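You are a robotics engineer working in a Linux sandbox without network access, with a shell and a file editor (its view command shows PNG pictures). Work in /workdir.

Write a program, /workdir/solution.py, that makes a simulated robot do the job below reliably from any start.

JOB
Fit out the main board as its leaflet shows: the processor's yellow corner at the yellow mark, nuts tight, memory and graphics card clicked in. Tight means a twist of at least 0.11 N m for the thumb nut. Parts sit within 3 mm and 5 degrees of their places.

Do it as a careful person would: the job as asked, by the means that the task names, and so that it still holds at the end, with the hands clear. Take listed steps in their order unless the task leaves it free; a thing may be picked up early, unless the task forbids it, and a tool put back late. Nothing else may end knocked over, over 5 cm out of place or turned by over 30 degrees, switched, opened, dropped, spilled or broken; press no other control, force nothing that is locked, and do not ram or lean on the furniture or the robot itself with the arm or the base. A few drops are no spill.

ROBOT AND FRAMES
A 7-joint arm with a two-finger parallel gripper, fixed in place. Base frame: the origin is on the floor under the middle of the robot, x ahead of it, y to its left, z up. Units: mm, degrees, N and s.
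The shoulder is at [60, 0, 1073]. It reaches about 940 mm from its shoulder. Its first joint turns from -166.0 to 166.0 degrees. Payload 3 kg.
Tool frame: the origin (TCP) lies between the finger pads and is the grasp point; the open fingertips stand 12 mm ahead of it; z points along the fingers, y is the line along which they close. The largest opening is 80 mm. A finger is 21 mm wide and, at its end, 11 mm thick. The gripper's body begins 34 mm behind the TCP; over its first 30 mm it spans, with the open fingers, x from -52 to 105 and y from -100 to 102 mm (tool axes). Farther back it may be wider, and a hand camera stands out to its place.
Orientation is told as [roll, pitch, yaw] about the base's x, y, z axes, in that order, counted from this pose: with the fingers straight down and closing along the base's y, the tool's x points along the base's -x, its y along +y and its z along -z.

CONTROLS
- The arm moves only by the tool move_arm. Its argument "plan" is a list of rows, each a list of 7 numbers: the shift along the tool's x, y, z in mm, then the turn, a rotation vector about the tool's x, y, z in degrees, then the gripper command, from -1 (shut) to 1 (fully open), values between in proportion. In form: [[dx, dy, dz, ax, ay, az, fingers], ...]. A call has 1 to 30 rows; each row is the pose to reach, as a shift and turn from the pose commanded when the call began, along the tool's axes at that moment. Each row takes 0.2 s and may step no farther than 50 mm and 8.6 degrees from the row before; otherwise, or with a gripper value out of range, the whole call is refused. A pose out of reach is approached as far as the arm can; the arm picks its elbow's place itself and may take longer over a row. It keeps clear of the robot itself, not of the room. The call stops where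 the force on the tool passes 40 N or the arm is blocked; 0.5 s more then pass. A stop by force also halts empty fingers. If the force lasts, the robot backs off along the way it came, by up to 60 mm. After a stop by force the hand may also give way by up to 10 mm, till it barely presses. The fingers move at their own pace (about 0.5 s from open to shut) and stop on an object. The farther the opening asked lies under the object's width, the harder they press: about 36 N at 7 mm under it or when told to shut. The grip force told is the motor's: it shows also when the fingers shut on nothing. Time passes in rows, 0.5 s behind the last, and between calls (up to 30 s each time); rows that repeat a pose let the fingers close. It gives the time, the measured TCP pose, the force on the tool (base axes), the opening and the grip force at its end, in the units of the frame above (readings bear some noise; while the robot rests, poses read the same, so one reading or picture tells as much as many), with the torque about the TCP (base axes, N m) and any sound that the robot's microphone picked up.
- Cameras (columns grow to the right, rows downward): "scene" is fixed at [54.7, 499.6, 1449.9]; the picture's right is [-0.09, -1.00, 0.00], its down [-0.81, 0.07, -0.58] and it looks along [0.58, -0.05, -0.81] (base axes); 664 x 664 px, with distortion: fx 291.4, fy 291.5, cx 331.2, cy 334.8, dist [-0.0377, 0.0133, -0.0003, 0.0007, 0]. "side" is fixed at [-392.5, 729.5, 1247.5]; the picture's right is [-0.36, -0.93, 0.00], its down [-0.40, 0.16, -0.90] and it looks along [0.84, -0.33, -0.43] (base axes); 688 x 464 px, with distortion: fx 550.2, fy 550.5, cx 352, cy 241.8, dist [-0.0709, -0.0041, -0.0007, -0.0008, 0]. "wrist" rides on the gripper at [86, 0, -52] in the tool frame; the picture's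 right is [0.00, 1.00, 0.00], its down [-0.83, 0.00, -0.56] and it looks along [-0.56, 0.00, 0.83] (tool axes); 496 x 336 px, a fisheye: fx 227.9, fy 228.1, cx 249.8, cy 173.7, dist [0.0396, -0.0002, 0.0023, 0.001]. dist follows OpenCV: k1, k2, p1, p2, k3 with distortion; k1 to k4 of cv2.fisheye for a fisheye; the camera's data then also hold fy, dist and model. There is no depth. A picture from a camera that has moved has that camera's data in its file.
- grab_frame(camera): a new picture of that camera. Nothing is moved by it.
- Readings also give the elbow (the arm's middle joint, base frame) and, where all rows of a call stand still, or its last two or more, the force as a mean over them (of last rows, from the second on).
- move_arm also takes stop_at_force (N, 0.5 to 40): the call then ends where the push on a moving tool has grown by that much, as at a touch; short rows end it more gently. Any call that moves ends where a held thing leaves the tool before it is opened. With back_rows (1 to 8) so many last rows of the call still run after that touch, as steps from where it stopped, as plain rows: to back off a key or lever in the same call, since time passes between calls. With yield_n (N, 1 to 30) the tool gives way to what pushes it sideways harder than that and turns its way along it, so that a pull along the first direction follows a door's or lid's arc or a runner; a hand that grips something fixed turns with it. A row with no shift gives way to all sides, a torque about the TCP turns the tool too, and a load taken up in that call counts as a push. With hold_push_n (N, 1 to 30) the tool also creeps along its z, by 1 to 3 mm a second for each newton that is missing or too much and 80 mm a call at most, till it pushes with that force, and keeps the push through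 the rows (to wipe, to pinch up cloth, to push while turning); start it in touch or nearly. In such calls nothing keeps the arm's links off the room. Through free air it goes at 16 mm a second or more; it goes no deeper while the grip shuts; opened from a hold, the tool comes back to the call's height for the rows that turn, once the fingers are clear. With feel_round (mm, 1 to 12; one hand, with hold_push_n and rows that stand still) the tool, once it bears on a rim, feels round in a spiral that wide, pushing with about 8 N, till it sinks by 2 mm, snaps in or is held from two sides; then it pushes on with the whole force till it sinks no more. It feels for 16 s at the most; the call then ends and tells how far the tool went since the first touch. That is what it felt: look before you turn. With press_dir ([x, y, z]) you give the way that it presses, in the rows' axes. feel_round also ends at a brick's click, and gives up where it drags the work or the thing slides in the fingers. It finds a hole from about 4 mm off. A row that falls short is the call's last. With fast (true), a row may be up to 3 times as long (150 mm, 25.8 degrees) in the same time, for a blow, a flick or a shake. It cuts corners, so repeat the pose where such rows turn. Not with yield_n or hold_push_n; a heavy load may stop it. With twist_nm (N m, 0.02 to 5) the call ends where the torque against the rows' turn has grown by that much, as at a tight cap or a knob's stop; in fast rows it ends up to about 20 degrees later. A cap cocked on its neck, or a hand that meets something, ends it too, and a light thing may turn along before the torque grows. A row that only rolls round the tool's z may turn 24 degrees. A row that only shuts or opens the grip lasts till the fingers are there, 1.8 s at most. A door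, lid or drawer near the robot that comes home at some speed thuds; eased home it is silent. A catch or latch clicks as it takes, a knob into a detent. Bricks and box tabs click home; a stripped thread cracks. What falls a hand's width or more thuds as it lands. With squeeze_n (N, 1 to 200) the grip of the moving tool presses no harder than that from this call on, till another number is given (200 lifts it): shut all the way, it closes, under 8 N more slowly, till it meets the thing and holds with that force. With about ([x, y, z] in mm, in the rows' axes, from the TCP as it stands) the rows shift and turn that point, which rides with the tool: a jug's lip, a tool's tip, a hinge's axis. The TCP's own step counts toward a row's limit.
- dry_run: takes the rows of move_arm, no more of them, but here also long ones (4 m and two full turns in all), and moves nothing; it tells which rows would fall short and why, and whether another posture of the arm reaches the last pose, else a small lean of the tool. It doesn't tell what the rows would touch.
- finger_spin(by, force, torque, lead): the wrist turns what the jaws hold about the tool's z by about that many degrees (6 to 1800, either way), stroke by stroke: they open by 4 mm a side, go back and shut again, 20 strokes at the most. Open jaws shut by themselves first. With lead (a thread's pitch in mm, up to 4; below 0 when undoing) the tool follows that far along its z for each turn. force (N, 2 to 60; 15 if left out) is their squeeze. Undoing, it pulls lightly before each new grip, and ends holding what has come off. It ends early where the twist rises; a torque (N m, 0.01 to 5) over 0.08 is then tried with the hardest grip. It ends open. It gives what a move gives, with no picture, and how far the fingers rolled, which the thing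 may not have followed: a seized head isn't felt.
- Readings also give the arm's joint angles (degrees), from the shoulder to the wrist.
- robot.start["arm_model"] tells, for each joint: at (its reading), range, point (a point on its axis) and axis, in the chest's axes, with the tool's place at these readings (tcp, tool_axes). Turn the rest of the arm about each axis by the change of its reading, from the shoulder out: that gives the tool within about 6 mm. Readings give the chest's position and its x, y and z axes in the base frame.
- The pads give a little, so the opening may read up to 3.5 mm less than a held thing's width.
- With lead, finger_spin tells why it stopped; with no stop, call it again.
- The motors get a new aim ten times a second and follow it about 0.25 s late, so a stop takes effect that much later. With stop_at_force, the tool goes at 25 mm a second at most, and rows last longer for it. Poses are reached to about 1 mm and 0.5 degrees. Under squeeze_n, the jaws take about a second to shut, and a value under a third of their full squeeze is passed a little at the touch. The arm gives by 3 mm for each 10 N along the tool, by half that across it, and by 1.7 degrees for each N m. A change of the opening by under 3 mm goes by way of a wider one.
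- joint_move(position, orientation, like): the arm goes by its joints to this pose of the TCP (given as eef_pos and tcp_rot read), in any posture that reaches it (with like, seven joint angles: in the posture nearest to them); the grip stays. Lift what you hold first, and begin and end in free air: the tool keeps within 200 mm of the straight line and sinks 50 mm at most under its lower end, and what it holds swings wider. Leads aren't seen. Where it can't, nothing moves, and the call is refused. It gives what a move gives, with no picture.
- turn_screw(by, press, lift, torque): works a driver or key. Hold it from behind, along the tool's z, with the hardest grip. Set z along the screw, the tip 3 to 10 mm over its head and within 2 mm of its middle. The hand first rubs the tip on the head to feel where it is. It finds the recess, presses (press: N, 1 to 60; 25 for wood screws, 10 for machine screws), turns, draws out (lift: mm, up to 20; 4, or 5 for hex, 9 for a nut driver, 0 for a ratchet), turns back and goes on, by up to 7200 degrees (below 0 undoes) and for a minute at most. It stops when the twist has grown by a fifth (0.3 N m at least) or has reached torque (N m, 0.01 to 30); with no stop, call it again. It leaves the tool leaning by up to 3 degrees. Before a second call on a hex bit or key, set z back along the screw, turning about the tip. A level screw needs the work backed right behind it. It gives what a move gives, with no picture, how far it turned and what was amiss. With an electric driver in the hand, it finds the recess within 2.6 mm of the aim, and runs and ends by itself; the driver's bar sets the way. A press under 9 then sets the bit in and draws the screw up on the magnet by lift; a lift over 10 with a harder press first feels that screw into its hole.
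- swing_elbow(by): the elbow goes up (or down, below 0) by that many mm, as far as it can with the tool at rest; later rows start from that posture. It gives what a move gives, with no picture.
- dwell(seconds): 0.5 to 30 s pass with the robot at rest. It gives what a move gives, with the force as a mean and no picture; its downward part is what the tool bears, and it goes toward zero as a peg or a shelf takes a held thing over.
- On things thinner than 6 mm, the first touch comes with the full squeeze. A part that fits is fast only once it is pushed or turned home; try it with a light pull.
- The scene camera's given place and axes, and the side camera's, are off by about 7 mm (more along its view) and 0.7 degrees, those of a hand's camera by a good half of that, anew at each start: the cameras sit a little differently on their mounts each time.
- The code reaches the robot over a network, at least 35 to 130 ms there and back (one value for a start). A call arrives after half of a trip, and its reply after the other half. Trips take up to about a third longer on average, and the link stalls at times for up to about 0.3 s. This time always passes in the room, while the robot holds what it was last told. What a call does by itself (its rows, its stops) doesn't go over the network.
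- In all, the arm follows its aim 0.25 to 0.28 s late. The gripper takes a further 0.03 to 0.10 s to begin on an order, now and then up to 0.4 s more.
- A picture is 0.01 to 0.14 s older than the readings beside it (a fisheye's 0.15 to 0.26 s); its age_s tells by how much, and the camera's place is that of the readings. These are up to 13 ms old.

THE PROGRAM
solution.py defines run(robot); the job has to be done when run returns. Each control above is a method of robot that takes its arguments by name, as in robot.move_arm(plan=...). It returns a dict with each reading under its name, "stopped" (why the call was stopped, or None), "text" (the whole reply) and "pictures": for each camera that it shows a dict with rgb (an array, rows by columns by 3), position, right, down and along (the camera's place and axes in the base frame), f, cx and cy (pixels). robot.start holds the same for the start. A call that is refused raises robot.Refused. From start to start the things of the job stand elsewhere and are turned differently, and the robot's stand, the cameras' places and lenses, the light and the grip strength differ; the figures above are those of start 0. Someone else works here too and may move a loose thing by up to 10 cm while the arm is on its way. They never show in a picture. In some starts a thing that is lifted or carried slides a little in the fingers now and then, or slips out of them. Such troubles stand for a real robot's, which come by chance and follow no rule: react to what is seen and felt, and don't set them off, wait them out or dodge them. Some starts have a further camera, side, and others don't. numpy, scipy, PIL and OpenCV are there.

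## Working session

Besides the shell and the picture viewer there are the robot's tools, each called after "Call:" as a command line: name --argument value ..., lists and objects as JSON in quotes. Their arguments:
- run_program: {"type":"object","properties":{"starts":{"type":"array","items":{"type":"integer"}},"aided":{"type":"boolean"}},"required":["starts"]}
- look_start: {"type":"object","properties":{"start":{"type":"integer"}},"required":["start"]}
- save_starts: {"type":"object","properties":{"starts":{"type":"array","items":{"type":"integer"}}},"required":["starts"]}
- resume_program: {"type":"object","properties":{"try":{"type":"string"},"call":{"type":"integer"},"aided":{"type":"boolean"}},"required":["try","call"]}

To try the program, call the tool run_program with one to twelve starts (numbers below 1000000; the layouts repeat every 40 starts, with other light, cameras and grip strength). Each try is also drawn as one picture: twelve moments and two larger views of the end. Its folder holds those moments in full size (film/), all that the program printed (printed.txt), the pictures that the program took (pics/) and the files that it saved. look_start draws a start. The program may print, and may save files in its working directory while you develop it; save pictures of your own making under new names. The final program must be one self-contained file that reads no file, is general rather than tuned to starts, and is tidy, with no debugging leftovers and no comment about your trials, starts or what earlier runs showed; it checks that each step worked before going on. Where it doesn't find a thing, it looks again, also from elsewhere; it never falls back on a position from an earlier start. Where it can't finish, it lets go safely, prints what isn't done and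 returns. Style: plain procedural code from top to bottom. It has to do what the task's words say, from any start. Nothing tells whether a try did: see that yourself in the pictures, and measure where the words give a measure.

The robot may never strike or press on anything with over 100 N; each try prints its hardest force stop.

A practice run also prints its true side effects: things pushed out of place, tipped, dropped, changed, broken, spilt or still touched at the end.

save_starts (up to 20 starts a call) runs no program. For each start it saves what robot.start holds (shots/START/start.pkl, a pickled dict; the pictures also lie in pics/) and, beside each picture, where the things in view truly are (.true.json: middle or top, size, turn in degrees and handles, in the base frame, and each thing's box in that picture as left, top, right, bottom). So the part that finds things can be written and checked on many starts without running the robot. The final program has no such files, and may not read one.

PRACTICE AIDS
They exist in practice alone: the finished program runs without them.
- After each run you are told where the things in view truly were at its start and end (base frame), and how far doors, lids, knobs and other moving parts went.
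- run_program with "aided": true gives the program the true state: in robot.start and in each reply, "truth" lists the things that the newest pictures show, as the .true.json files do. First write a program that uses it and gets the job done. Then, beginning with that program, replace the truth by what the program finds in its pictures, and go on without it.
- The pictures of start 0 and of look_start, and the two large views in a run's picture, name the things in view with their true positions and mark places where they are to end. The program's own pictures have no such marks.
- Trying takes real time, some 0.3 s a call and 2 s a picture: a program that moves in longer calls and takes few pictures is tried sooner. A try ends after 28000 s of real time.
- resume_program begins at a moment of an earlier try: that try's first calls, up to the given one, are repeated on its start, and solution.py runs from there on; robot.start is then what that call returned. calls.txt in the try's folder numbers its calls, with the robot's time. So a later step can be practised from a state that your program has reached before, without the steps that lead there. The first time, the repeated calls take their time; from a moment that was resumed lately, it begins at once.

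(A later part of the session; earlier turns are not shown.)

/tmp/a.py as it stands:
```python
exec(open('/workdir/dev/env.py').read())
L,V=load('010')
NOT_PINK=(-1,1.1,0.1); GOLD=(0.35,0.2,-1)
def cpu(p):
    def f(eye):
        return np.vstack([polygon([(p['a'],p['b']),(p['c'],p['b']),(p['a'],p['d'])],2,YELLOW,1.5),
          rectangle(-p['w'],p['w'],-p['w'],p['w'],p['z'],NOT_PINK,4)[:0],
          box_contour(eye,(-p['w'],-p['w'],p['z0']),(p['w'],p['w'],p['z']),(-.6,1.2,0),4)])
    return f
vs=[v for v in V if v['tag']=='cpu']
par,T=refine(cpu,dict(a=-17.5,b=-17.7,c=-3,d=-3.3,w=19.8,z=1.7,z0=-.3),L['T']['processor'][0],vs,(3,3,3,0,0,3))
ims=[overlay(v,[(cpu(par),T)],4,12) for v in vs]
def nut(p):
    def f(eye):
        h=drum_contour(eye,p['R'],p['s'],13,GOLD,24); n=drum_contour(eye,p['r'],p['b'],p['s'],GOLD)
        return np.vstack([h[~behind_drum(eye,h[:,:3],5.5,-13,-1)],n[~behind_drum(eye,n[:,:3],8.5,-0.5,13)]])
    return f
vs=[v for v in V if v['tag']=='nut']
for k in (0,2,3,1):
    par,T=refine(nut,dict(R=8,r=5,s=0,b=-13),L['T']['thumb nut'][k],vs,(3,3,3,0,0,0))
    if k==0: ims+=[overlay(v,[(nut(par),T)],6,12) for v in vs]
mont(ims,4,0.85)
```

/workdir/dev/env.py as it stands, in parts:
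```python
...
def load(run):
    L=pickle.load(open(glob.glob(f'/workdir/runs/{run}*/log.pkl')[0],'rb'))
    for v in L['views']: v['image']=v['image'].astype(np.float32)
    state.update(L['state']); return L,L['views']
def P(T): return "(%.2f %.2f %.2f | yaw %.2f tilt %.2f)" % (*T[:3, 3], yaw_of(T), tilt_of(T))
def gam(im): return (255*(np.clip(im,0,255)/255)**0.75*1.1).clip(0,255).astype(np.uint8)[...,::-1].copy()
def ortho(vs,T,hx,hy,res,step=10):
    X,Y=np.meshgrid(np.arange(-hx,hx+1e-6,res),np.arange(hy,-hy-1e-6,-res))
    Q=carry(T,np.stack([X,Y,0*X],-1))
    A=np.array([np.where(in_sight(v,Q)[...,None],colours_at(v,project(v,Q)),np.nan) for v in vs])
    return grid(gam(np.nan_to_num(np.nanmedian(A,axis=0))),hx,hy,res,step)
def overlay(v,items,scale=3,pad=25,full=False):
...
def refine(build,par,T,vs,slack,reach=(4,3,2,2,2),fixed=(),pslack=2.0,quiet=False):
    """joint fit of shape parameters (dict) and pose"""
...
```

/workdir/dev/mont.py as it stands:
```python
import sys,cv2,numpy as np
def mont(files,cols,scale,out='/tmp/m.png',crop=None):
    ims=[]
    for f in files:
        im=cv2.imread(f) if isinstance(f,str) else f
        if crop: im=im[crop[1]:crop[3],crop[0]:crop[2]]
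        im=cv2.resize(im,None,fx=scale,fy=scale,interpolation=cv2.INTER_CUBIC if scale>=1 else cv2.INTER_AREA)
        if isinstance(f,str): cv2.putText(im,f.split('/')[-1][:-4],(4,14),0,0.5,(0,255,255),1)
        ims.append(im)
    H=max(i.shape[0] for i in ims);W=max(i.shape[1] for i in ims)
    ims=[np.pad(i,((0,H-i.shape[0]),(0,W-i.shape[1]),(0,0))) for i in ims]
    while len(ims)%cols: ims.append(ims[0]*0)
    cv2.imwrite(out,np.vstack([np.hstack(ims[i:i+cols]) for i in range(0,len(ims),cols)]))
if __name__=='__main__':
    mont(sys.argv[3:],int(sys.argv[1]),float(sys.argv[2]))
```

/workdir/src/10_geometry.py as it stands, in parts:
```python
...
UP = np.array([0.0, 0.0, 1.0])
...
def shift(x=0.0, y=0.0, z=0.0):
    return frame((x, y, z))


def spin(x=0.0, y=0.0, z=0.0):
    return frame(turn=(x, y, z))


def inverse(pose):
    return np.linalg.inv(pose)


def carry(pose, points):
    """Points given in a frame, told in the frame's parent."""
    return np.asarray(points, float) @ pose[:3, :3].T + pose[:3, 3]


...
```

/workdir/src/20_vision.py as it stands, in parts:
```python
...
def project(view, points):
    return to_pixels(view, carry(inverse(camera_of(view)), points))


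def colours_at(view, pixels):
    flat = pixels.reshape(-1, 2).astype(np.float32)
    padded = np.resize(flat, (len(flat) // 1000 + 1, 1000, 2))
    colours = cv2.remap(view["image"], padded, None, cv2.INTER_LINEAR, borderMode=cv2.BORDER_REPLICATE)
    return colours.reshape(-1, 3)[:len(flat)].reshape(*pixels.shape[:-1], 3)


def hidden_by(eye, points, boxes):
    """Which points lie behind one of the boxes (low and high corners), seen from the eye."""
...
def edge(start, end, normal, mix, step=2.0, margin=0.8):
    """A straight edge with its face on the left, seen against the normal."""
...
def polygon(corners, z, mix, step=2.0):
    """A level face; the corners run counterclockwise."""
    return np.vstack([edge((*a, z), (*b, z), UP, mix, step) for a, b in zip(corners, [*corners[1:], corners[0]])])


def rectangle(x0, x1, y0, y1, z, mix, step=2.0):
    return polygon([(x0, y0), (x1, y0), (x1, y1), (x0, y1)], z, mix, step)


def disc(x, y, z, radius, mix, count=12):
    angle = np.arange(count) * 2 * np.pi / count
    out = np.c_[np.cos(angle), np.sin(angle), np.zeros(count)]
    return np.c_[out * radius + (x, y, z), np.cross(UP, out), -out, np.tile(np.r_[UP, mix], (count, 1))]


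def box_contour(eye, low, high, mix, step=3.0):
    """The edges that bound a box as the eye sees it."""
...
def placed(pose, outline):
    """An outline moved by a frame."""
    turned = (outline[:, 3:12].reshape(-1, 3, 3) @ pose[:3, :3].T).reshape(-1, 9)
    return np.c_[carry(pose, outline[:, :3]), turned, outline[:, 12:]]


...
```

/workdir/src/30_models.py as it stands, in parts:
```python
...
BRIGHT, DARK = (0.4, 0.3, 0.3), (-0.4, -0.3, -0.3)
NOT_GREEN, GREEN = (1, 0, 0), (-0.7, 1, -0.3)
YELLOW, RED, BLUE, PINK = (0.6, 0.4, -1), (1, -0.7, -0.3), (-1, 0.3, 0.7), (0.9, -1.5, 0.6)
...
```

View /tmp/m.png

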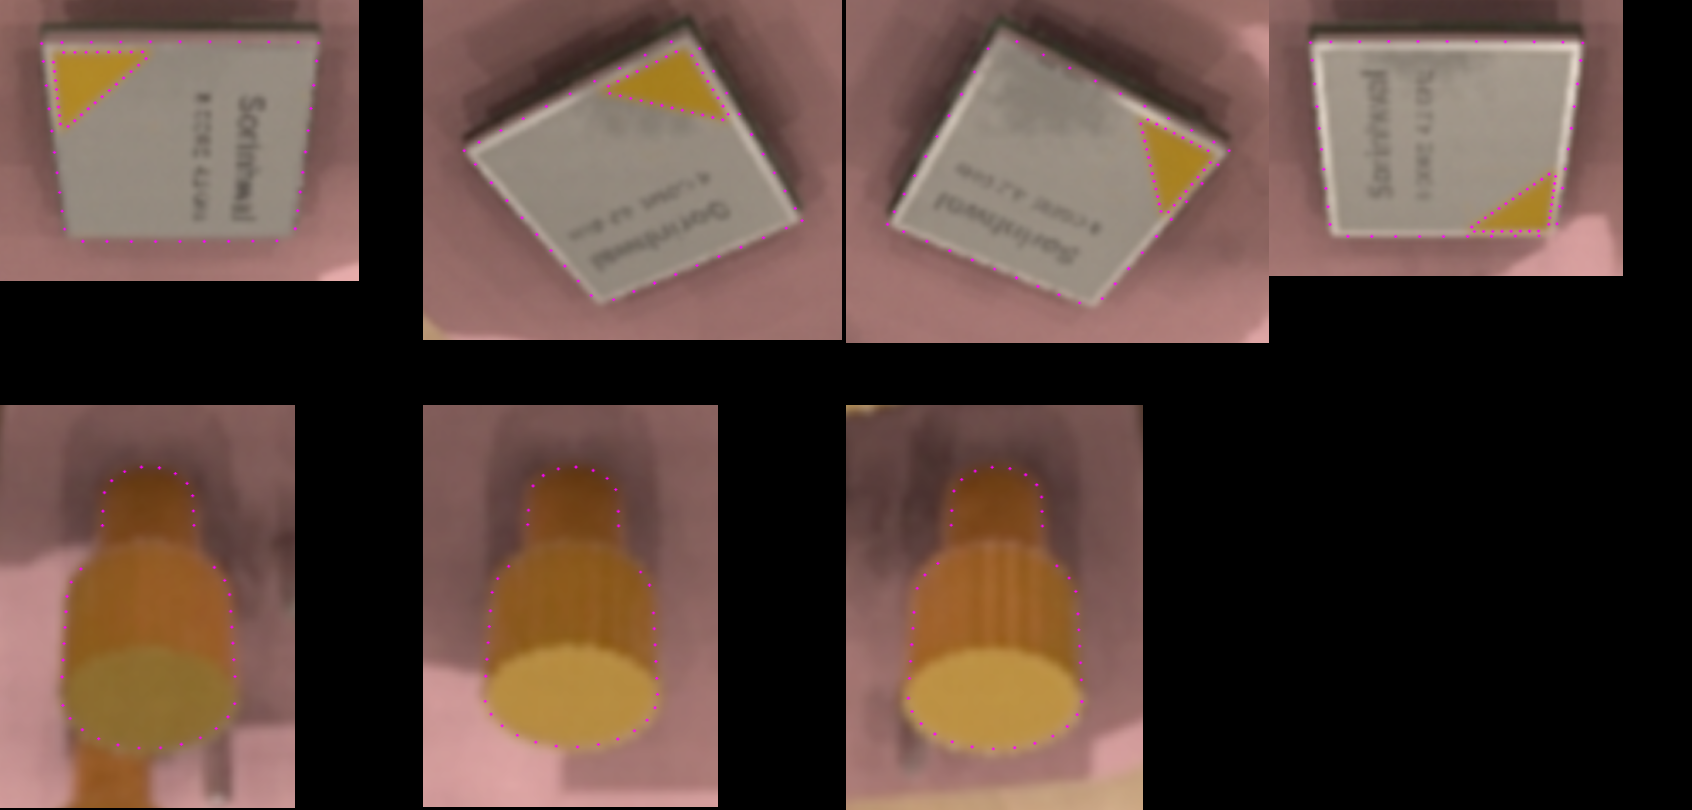

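```bash
cd /workdir && cat >> /tmp/a.py <<'E'
print('linear')
for g in (1.6,2.2):
  for v in V:
    v.setdefault('o',v['image']); v['image']=(150*(np.maximum(v['o'],0)/150)**g).astype(np.float32)
  vs=[v for v in V if v['tag']=='cpu']
  par,T=refine(cpu,dict(a=-17.5,b=-17.7,c=-3,d=-3.3,w=19.8,z=1.7,z0=-.3),L['T']['processor'][0],vs,(3,3,3,0,0,3))
  vs=[v for v in V if v['tag']=='nut']
  for k in (0,2,3,1):
    par,T=refine(nut,dict(R=8,r=5,s=0,b=-13),L['T']['thumb nut'][k],vs,(3,3,3,0,0,0))
for v in V: v['image']=v['o']
v=V[11]
for a,b in (((0,17,2),(0,23,2)),((17,0,2),(23,0,2)),((-17,0,2),(-23,0,2))):
  print(colours_at(v,project(v,carry(shift(307.98,385.85,761.12)@spin(z=-46.54),np.linspace(a,b,13)))).T.round())
E
python3 /tmp/a.py | tail -21; python3 - <<'E'
import json
for t in json.load(open('/workdir/shots/33/pics/000_side.true.json'))['things']:
    if 'key' not in t['name']: print(t)
E
```

```text
(181.23 575.30 751.66 | yaw 45.00 tilt 0.00) share 0.87 R=7.58(0.12) r=4.82(0.14) s=2.38(0.34) b=-11.14(0.29)
linear
(307.99 385.86 761.19 | yaw -46.57 tilt 0.00) share 0.90 a=-18.35(0.08) b=-18.24(0.07) c=-3.17(0.18) d=-2.92(0.18) w=19.16(0.05) z=1.79(0.13) z0=1.47(0.16)
(203.41 461.94 761.94 | yaw 62.00 tilt 0.00) share 0.88 R=7.81(0.05) r=4.82(0.09) s=1.46(0.26) b=-12.66(0.20)
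(234.61 433.54 762.07 | yaw 48.00 tilt 0.00) share 0.81 R=7.69(0.04) r=4.86(0.09) s=0.95(0.24) b=-12.85(0.24)
(256.94 458.96 762.09 | yaw 51.00 tilt 0.00) share 0.83 R=8.00(0.06) r=5.12(0.08) s=1.21(0.24) b=-12.43(0.20)
(181.27 575.49 752.41 | yaw 45.00 tilt 0.00) share 0.83 R=7.92(0.10) r=5.27(0.12) s=1.50(0.31) b=-12.29(0.31)
(307.99 385.85 761.13 | yaw -46.56 tilt 0.00) share 0.90 a=-18.56(0.08) b=-18.53(0.08) c=-2.72(0.17) d=-2.47(0.17) w=19.09(0.05) z=1.81(0.13) z0=1.55(0.16)
(203.46 461.93 762.06 | yaw 62.00 tilt 0.00) share 0.79 R=7.85(0.05) r=4.93(0.10) s=1.35(0.26) b=-12.74(0.24)
(234.65 433.54 762.21 | yaw 48.00 tilt 0.00) share 0.76 R=7.76(0.05) r=5.00(0.09) s=0.63(0.24) b=-12.89(0.27)
(256.79 458.95 762.24 | yaw 51.00 tilt 0.00) share 0.74 R=8.23(0.06) r=5.39(0.08) s=0.86(0.24) b=-12.53(0.26)
(181.38 575.49 752.66 | yaw 45.00 tilt 0.00) share 0.49 R=7.86(0.12) r=5.28(0.18) s=0.28(0.47) b=-12.74(0.58)
[[120. 133. 155. 167. 143. 103.  78.  74.  77.  79.  80.  82.  84.]
 [109. 121. 142. 152. 127.  84.  57.  49.  50.  51.  52.  52.  54.]
 [ 97. 109. 129. 140. 116.  76.  51.  45.  48.  49.  50.  50.  51.]]
[[102. 110. 128. 147. 150. 126.  96.  74.  50.  34.  30.  34.  38.]
 [ 93. 100. 117. 134. 134. 106.  74.  55.  37.  27.  26.  27.  28.]
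 [ 83.  90. 106. 123. 123.  98.  68.  50.  32.  21.  19.  22.  24.]]
[[120. 127. 135. 131. 122. 108.  99.  93.  94.  95.  96.  97.  98.]
 [109. 113. 119. 111.  99.  81.  69.  61.  61.  61.  62.  62.  63.]
 [ 97. 102. 108. 101.  91.  75.  64.  58.  58.  58.  59.  60.  61.]]
{'name': 'main board', 'centre': [563.0, 262.0, 765.0], 'size': [225.0, 225.0, 50.0], 'yaw': 1.0, 'tilt': 0, 'foot_top_z': [740.0, 790.0], 'box': [293, 204, 438, 284]}
{'name': 'processor', 'centre': [308.0, 386.0, 760.0], 'size': [40.0, 40.0, 4.0], 'yaw': -47.0, 'tilt': 0, 'foot_top_z': [758.0, 762.0], 'box': [354, 311, 386, 332]}
{'name': 'water block', 'centre': [385.0, 479.0, 767.0], 'size': [93.0, 93.0, 24.0], 'yaw': -47.0, 'tilt': 0, 'foot_top_z': [755.0, 779.0], 'box': [259, 292, 332, 333]}
{'name': 'thumb nut', 'centre': [203.0, 462.0, 762.0], 'size': [16.0, 16.0, 26.0], 'yaw': 62.0, 'tilt': 0, 'foot_top_z': [749.0, 775.0], 'box': [352, 363, 363, 384]}
{'name': 'thumb nut', 'centre': [182.0, 575.0, 753.0], 'size': [16.0, 16.0, 26.0], 'yaw': 45.0, 'tilt': 0, 'foot_top_z': [740.0, 766.0], 'box': [279, 405, 292, 421]}
{'name': 'thumb nut', 'centre': [234.0, 433.0, 762.0], 'size': [16.0, 16.0, 26.0], 'yaw': 48.0, 'tilt': 0, 'foot_top_z': [749.0, 775.0], 'box': [360, 345, 371, 365]}
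{'name': 'thumb nut', 'centre': [257.0, 459.0, 762.0], 'size': [16.0, 16.0, 26.0], 'yaw': 51.0, 'tilt': 0, 'foot_top_z': [749.0, 775.0], 'box': [337, 341, 348, 361]}
{'name': 'memory stick', 'centre': [283.0, 580.0, 769.0], 'size': [7.0, 133.0, 41.0], 'yaw': -47.0, 'tilt': 2, 'foot_top_z': [749.0, 790.0], 'box': [213, 339, 300, 384]}
{'name': 'memory stick', 'centre': [317.0, 544.0, 769.0], 'size': [7.0, 133.0, 41.0], 'yaw': -47.0, 'tilt': 2, 'foot_top_z': [749.0, 790.0], 'box': [232, 320, 315, 361]}
{'name': 'graphics card', 'centre': [439.0, 593.0, 805.0], 'size': [172.0, 37.0, 112.0], 'yaw': -47.0, 'tilt': 0, 'foot_top_z': [749.0, 861.0], 'box': [168, 233, 255, 345]}
```

```bash
cd /workdir && cat >> dev/env.py <<'E'
def big(v,p,r=70,s=4):
    u=project(v,np.array([p]))[0].astype(int); im=np.pad(gam(v['image']),((3*r,3*r),(3*r,3*r),(0,0))); u+=2*r
    return cv2.resize(im[u[1]:u[1]+2*r,u[0]:u[0]+2*r],None,fx=s,fy=s,interpolation=cv2.INTER_CUBIC)
E
cat > /tmp/a.py <<'E'
exec(open('/workdir/dev/env.py').read())
L,V=load('010')
mont([big(V[i],(385,479,767),90,3) for i in (15,16,17,18,20,21)],3,1)
E
python3 /tmp/a.py
```

```text
(no output)
```

View /tmp/m.png

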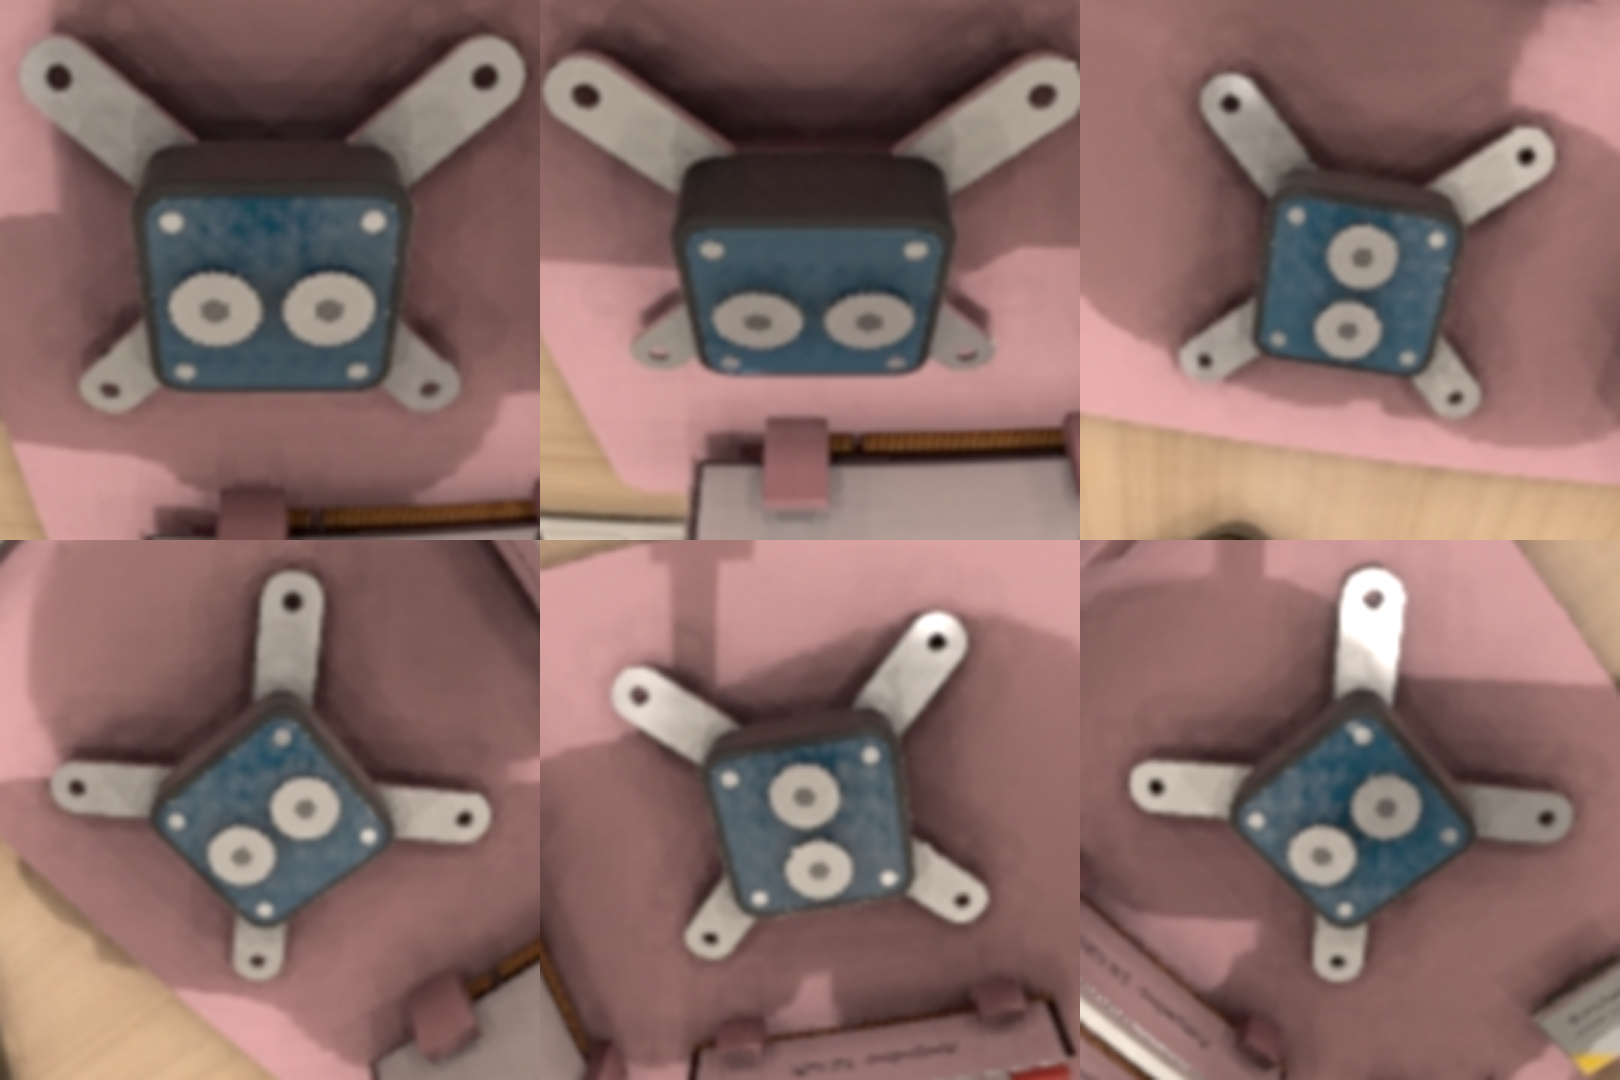

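```bash
cd /workdir && cat > /tmp/a.py <<'E'
exec(open('/workdir/dev/env.py').read())
L,V=load('010')
SILVER=(-.3,1,.3)
def block(p):
    arm=np.vstack([disc(p['h'],0,p['az'],p['hr'],DARK,8), edge((38,-p['aw'],p['az']),(p['h'],-p['aw'],p['az']),UP,SILVER,3),edge((p['h'],p['aw'],p['az']),(38,p['aw'],p['az']),UP,SILVER,3),
       np.roll(disc(p['h'],0,p['az'],p['aw'],SILVER,14),3,0)[:7], disc(p['s'],0,p['sz'],p['sr'],NOT_GREEN,6), placed(spin(z=-45),edge((p['b'],-16,p['bz']),(p['b'],16,p['bz']),UP,BLUE,4))])
    o=np.vstack([placed(spin(z=45+90*k),arm) for k in range(4)]+[disc(s*p['px'],0,p['pz'],p['pr'],NOT_GREEN,20) for s in(-1,1)]+[disc(s*p['px'],0,p['pz'],p['pi'],DARK,8) for s in(-1,1)])
    return o
def vis(par):
    o=block(par)
    return lambda eye:o[(block(p0)[:,2]>0)|~hidden_by(eye,block(p0)[:,:3],[((-25,-25,-6),(25,25,9))])]
p0=dict(h=55.15,az=-7,hr=2.4,aw=7.5,s=24.7,sz=10,sr=2,b=22,bz=9,px=11,pz=12,pr=8.5,pi=2.5)
vs=[v for v in V if v['tag']=='block']
par,T=refine(vis,p0,L['T']['water block'][0],vs,(3,3,0,2,2,3))
ims=[overlay(v,[(vis(par),T)],3,12) for v in vs[:3]]
ims+=[big(V[i],(300,562,769),130,2) for i in (22,24,25,26,27,28)]
mont(ims,3,1)
E
python3 /tmp/a.py
```

```text
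(385.24 479.14 767.00 | yaw -46.55 tilt 0.07) share 0.93 h=55.19(0.04) az=-6.47(0.05) hr=2.29(0.03) aw=7.67(0.03) s=24.77(0.05) sz=9.96(0.07) sr=1.90(0.03) b=22.35(0.04) bz=9.95(0.09) px=10.51(0.03) pz=12.32(0.05) pr=8.38(0.03) pi=2.50(0.04)
```

View /tmp/m.png

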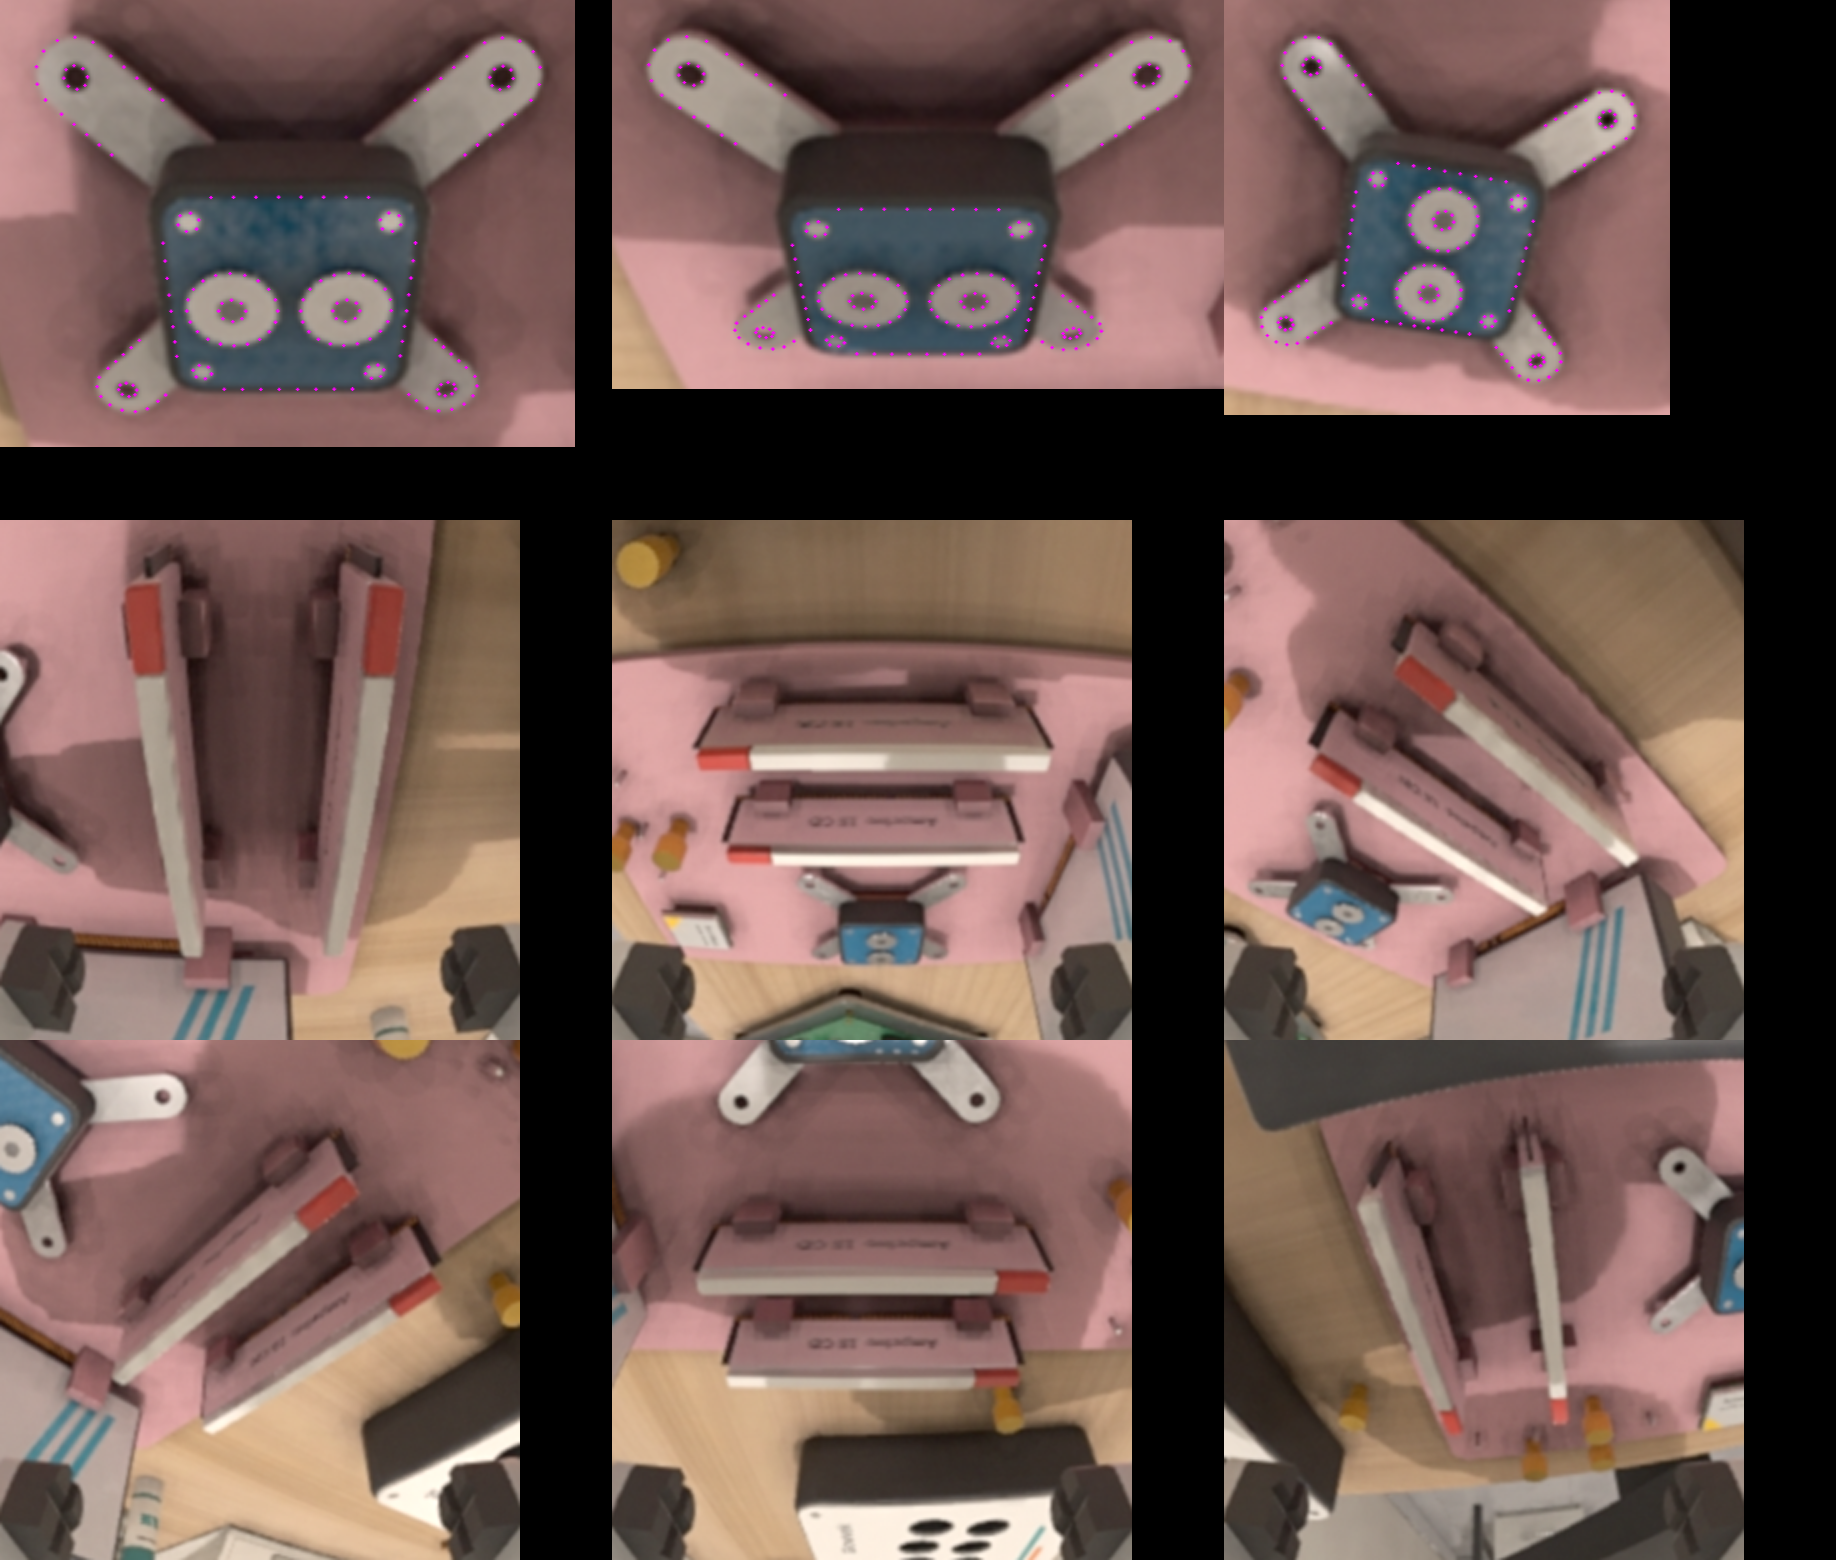

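```bash
cd /workdir && cat > /tmp/a.py <<'E'
exec(open('/workdir/dev/env.py').read())
L,V=load('010')
mont([gam(V[i]['image'])[:, 50:446] for i in (29,32,33,34,35,36,37,38,39)],3,1.4)
E
python3 /tmp/a.py
```

```text
(no output)
```

View /tmp/m.png

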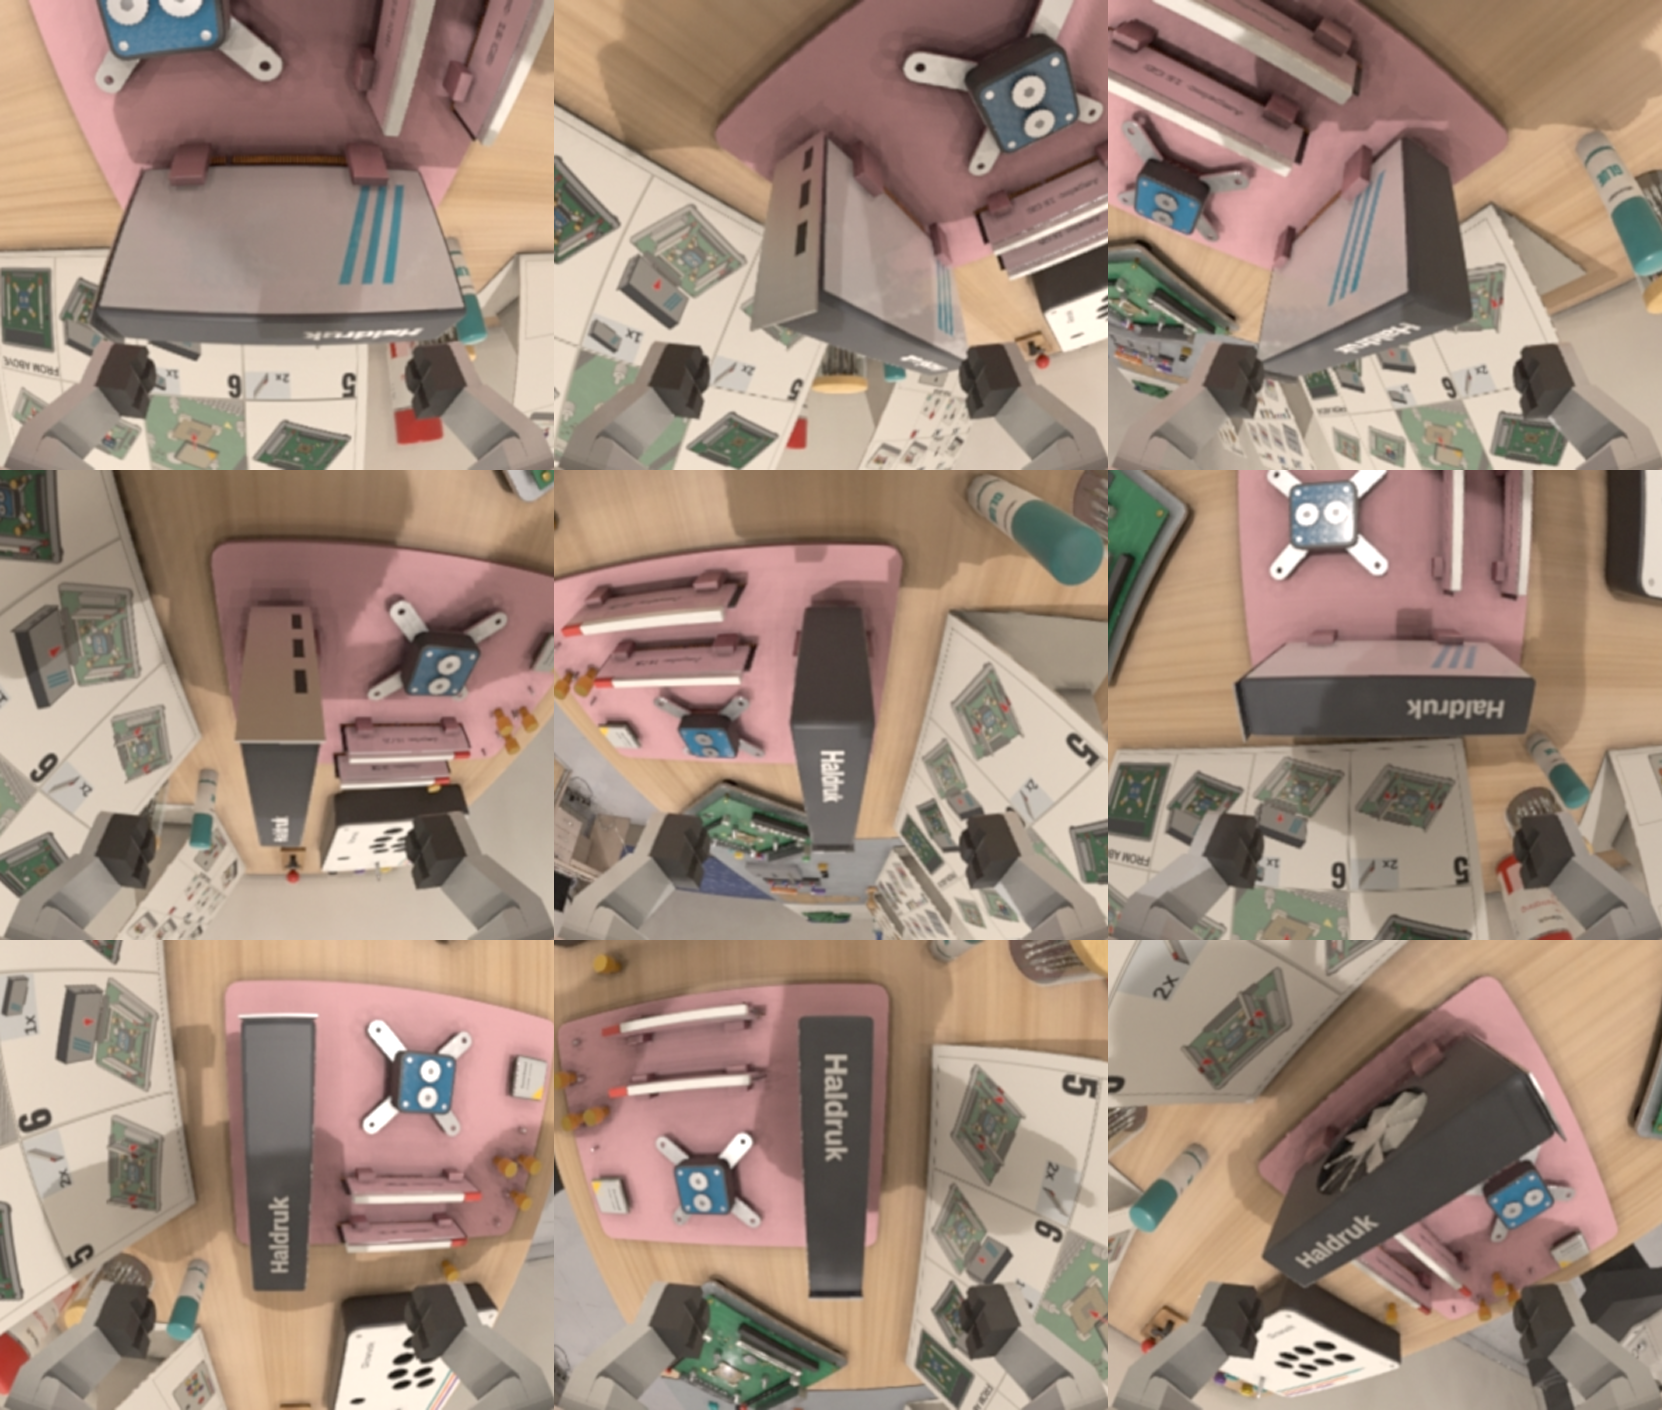

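```bash
cd /workdir && cat > /tmp/a.py <<'E'
exec(open('/workdir/dev/env.py').read())
L,V=load('010')
G=shift(439,593,805)@spin(z=-46.55)
a=ortho([V[i] for i in (29,30,31)],G@shift(0,-17,0)@spin(x=90),95,62,0.22)
M=shift(307.98,385.85,749)@spin(z=-46.55)@shift(-59,120,0)
b=ortho([V[i] for i in (5,6,7,36,37,38,18,19,20,21,26,27)],M,135,170,0.4,20)
S=shift(317,544,769)@spin(z=-46.55)
c=ortho([V[i] for i in (27,)],S@shift(3,0,0)@spin(z=90)@spin(x=90),75,25,0.175)
im=np.zeros((860,1560,3),np.uint8); im[:a.shape[0],:a.shape[1]]=a; im[570:570+c.shape[0],:c.shape[1]]=c; im[:b.shape[0],870:870+b.shape[1]]=b
cv2.imwrite('/tmp/m.png',im)
E
python3 /tmp/a.py
```

```text
(no output)
```

View /tmp/m.png

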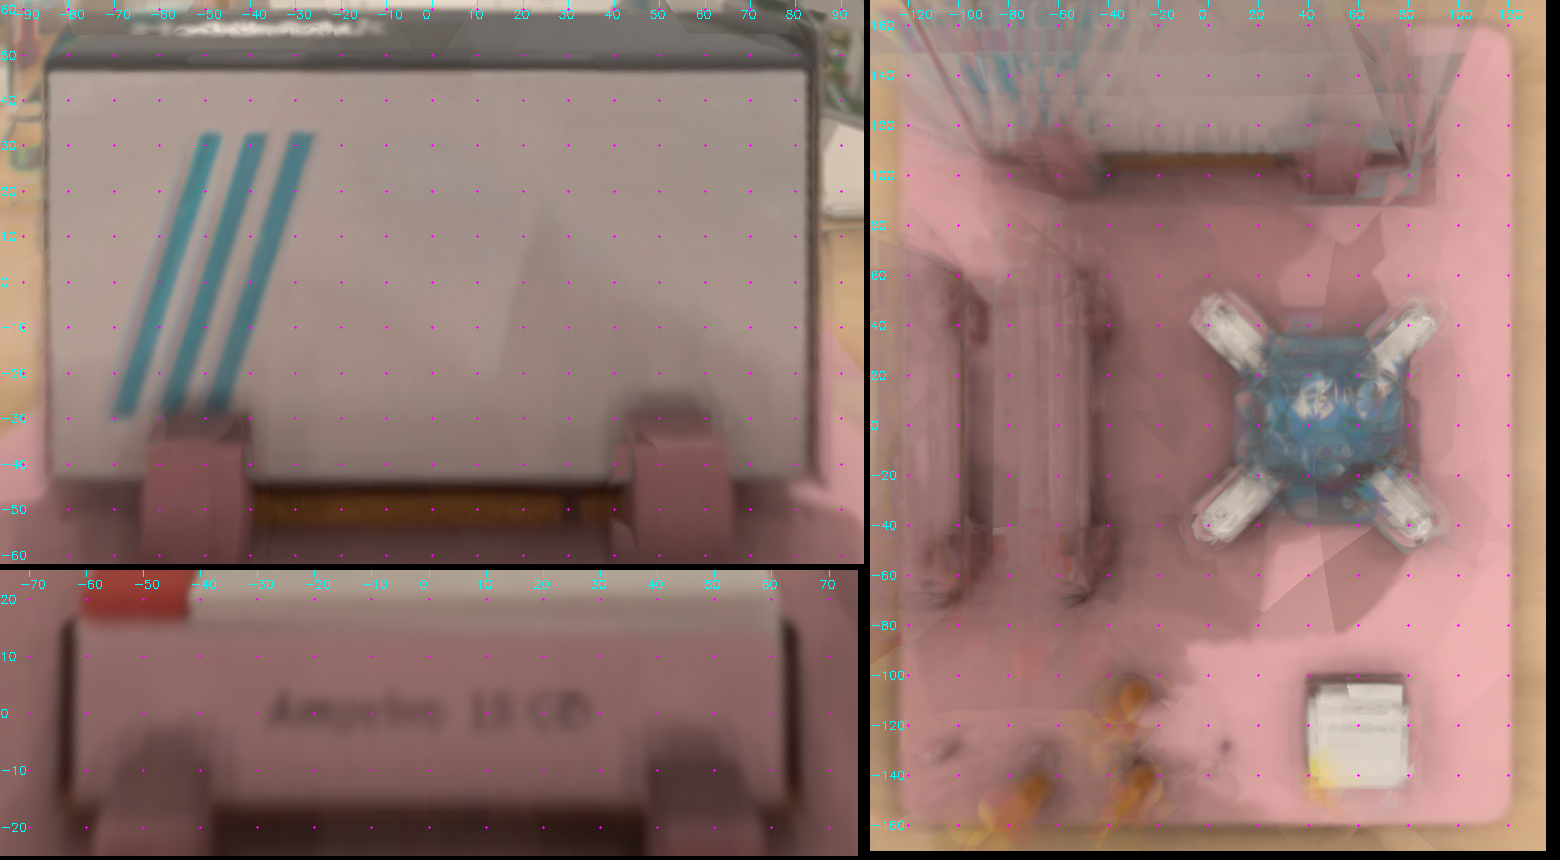

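```bash
cd /workdir && cat > /tmp/a.py <<'E'
exec(open('/workdir/dev/env.py').read())
L,V=load('010')
G=shift(439,593,805)@spin(z=-46.55)
NOT_PINK=(-1,1.3,0)
def card(p):
    face=shift(0,p['fy'],0)@spin(x=90)
    fixed=np.vstack([placed(face,np.vstack([polygon([(p['a']+k*p['d'],p['zb']),(p['a']+k*p['d']+p['w'],p['zb']),(p['b']+k*p['d']+p['w'],p['zt']),(p['b']+k*p['d'],p['zt'])],0,BLUE,6) for k in range(3)]+[rectangle(p['fx0'],p['fx1'],p['fz0'],p['fz1'],0,BRIGHT,8)])),
       edge((p['x0'],p['y1'],p['z1']),(p['x0'],p['y0'],p['z1']),UP,DARK,4),edge((p['x1'],p['y1'],p['z1']),(p['x0'],p['y1'],p['z1']),UP,DARK,8),edge((p['x0'],p['y0'],p['z1']),(p['x1'],p['y0'],p['z1']),UP,DARK,8),
       edge((p['x0'],p['y1'],p['z1']-90),(p['x0'],p['y1'],p['z1']),(-1,0,0),DARK,8)[:0],
       placed(shift(0,p['cy'],0)@spin(x=90),np.vstack([edge((-35,p['cz'],0),(25,p['cz'],0),UP,(0.35,0.2,-1),5)]))])
    return fixed
p0=dict(fy=-17,a=-70,b=-51,d=10.5,w=4.5,zb=-30,zt=32.5,fx0=-84.5,fx1=82.5,fz0=-44,fz1=47,x0=-86,x1=84,y0=-16,y1=17,z1=48,cy=-13,cz=-56)
vs=[v for v in V if v['tag']=='card']+V[5:8]+V[15:17]
par,T=refine(card,p0,G,vs,(0,0,0,2,2,3),fixed=('x1','cz'),reach=(5,4,3,2,2,2))
ims=[overlay(v,[(card(par),T)],2,12) for v in (V[29],V[36],V[35],V[34])]
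def mem(p):
    def f(eye):
        r=box_contour(eye,(-p['w'],p['y0'],p['z0']),(p['w'],p['y1'],p['z1']),NOT_PINK,4)
        r[r[:,1]<-42,12:]=RED
        return np.vstack([r,edge((p['w'],p['yr'],p['z1']),(-p['w'],p['yr'],p['z1']),UP,RED,1.5),*[placed(spin(z=a),edge((0,p['e'],14),(0,p['e'],-12),(s,0,0),DARK,4)[:0]) for a in(0,180) for s in (1,-1)]])
    return f
vs=[v for v in V if v['tag']=='mem']
for k in(0,1):
    par,T=refine(mem,dict(w=3.2,y0=-61,y1=61,z0=16,z1=20.5,yr=-42,e=66),L['T']['memory stick'][k],vs,(3,3,3,2,0,3),fixed=('z1','e'))
    ims+=[overlay(v,[(mem(par),T)],2,12) for v in (V[22],V[25])]
def mat(p): return np.vstack([edge((-p['x']+15,-p['y'],0),(p['x']-15,-p['y'],0),UP,PINK,10),edge((p['x'],-p['y']+15,0),(p['x'],p['y']-15,0),UP,PINK,10),edge((p['x']-15,p['y'],0),(-p['x']+15,p['y'],0),UP,PINK,10),edge((-p['x'],p['y']-15,0),(-p['x'],-p['y']+15,0),UP,PINK,10)])
M=shift(307.98,385.85,749)@spin(z=-46.55)@shift(-59,120,0)
par,M=refine(mat,dict(x=122.5,y=160),M,V[5:],(3,3,3,0,0,3))
for n,t in L['T'].items(): print(n,[P(inverse(M)@x) for x in t])
mont(ims,4,1)
E
python3 /tmp/a.py
```

```text
(439.00 593.00 805.00 | yaw -46.67 tilt 0.07) share 0.71 fy=-18.52(0.04) a=-70.09(0.13) b=-50.64(0.11) d=10.01(0.05) w=5.19(0.07) zb=-27.22(0.28) zt=33.76(0.15) fx0=-82.93(0.07) fx1=80.92(0.06) fz0=-41.42(0.10) fz1=47.11(0.07) x0=-86.21(0.11) y0=-18.10(0.08) y1=18.71(0.08) z1=46.89(0.05) cy=-15.27(0.12)
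(282.44 580.60 769.48 | yaw -46.57 tilt 0.05) share 0.75 w=3.32(0.05) y0=-60.92(0.56) y1=61.22(0.57) z0=20.20(0.17) yr=-42.30(0.55)
(316.89 544.29 769.48 | yaw -46.57 tilt 0.07) share 0.80 w=3.44(0.04) y0=-60.79(0.56) y1=61.25(0.57) z0=20.36(0.14) yr=-42.41(0.55)
(354.29 511.86 748.66 | yaw -46.61 tilt 0.00) share 0.49 x=122.42(0.03) y=159.94(0.05)
processor ['(59.67 -120.10 11.34 | yaw -0.39 tilt 0.00)']
water block ['(44.98 -0.26 18.34 | yaw -0.39 tilt 0.00)']
thumb nut ['(-67.69 -144.20 13.34 | yaw 108.61 tilt 0.00)', '(-164.24 -81.83 4.34 | yaw 91.61 tilt 0.00)', '(-25.32 -141.59 13.34 | yaw 94.61 tilt 0.00)', '(-28.42 -107.02 13.34 | yaw 97.61 tilt 0.00)']
memory stick ['(-98.49 -5.00 20.34 | yaw -0.39 tilt 0.00)', '(-48.97 -5.02 20.34 | yaw -0.39 tilt 0.00)']
graphics card ['(-0.77 117.29 56.34 | yaw -0.39 tilt 0.00)']
```

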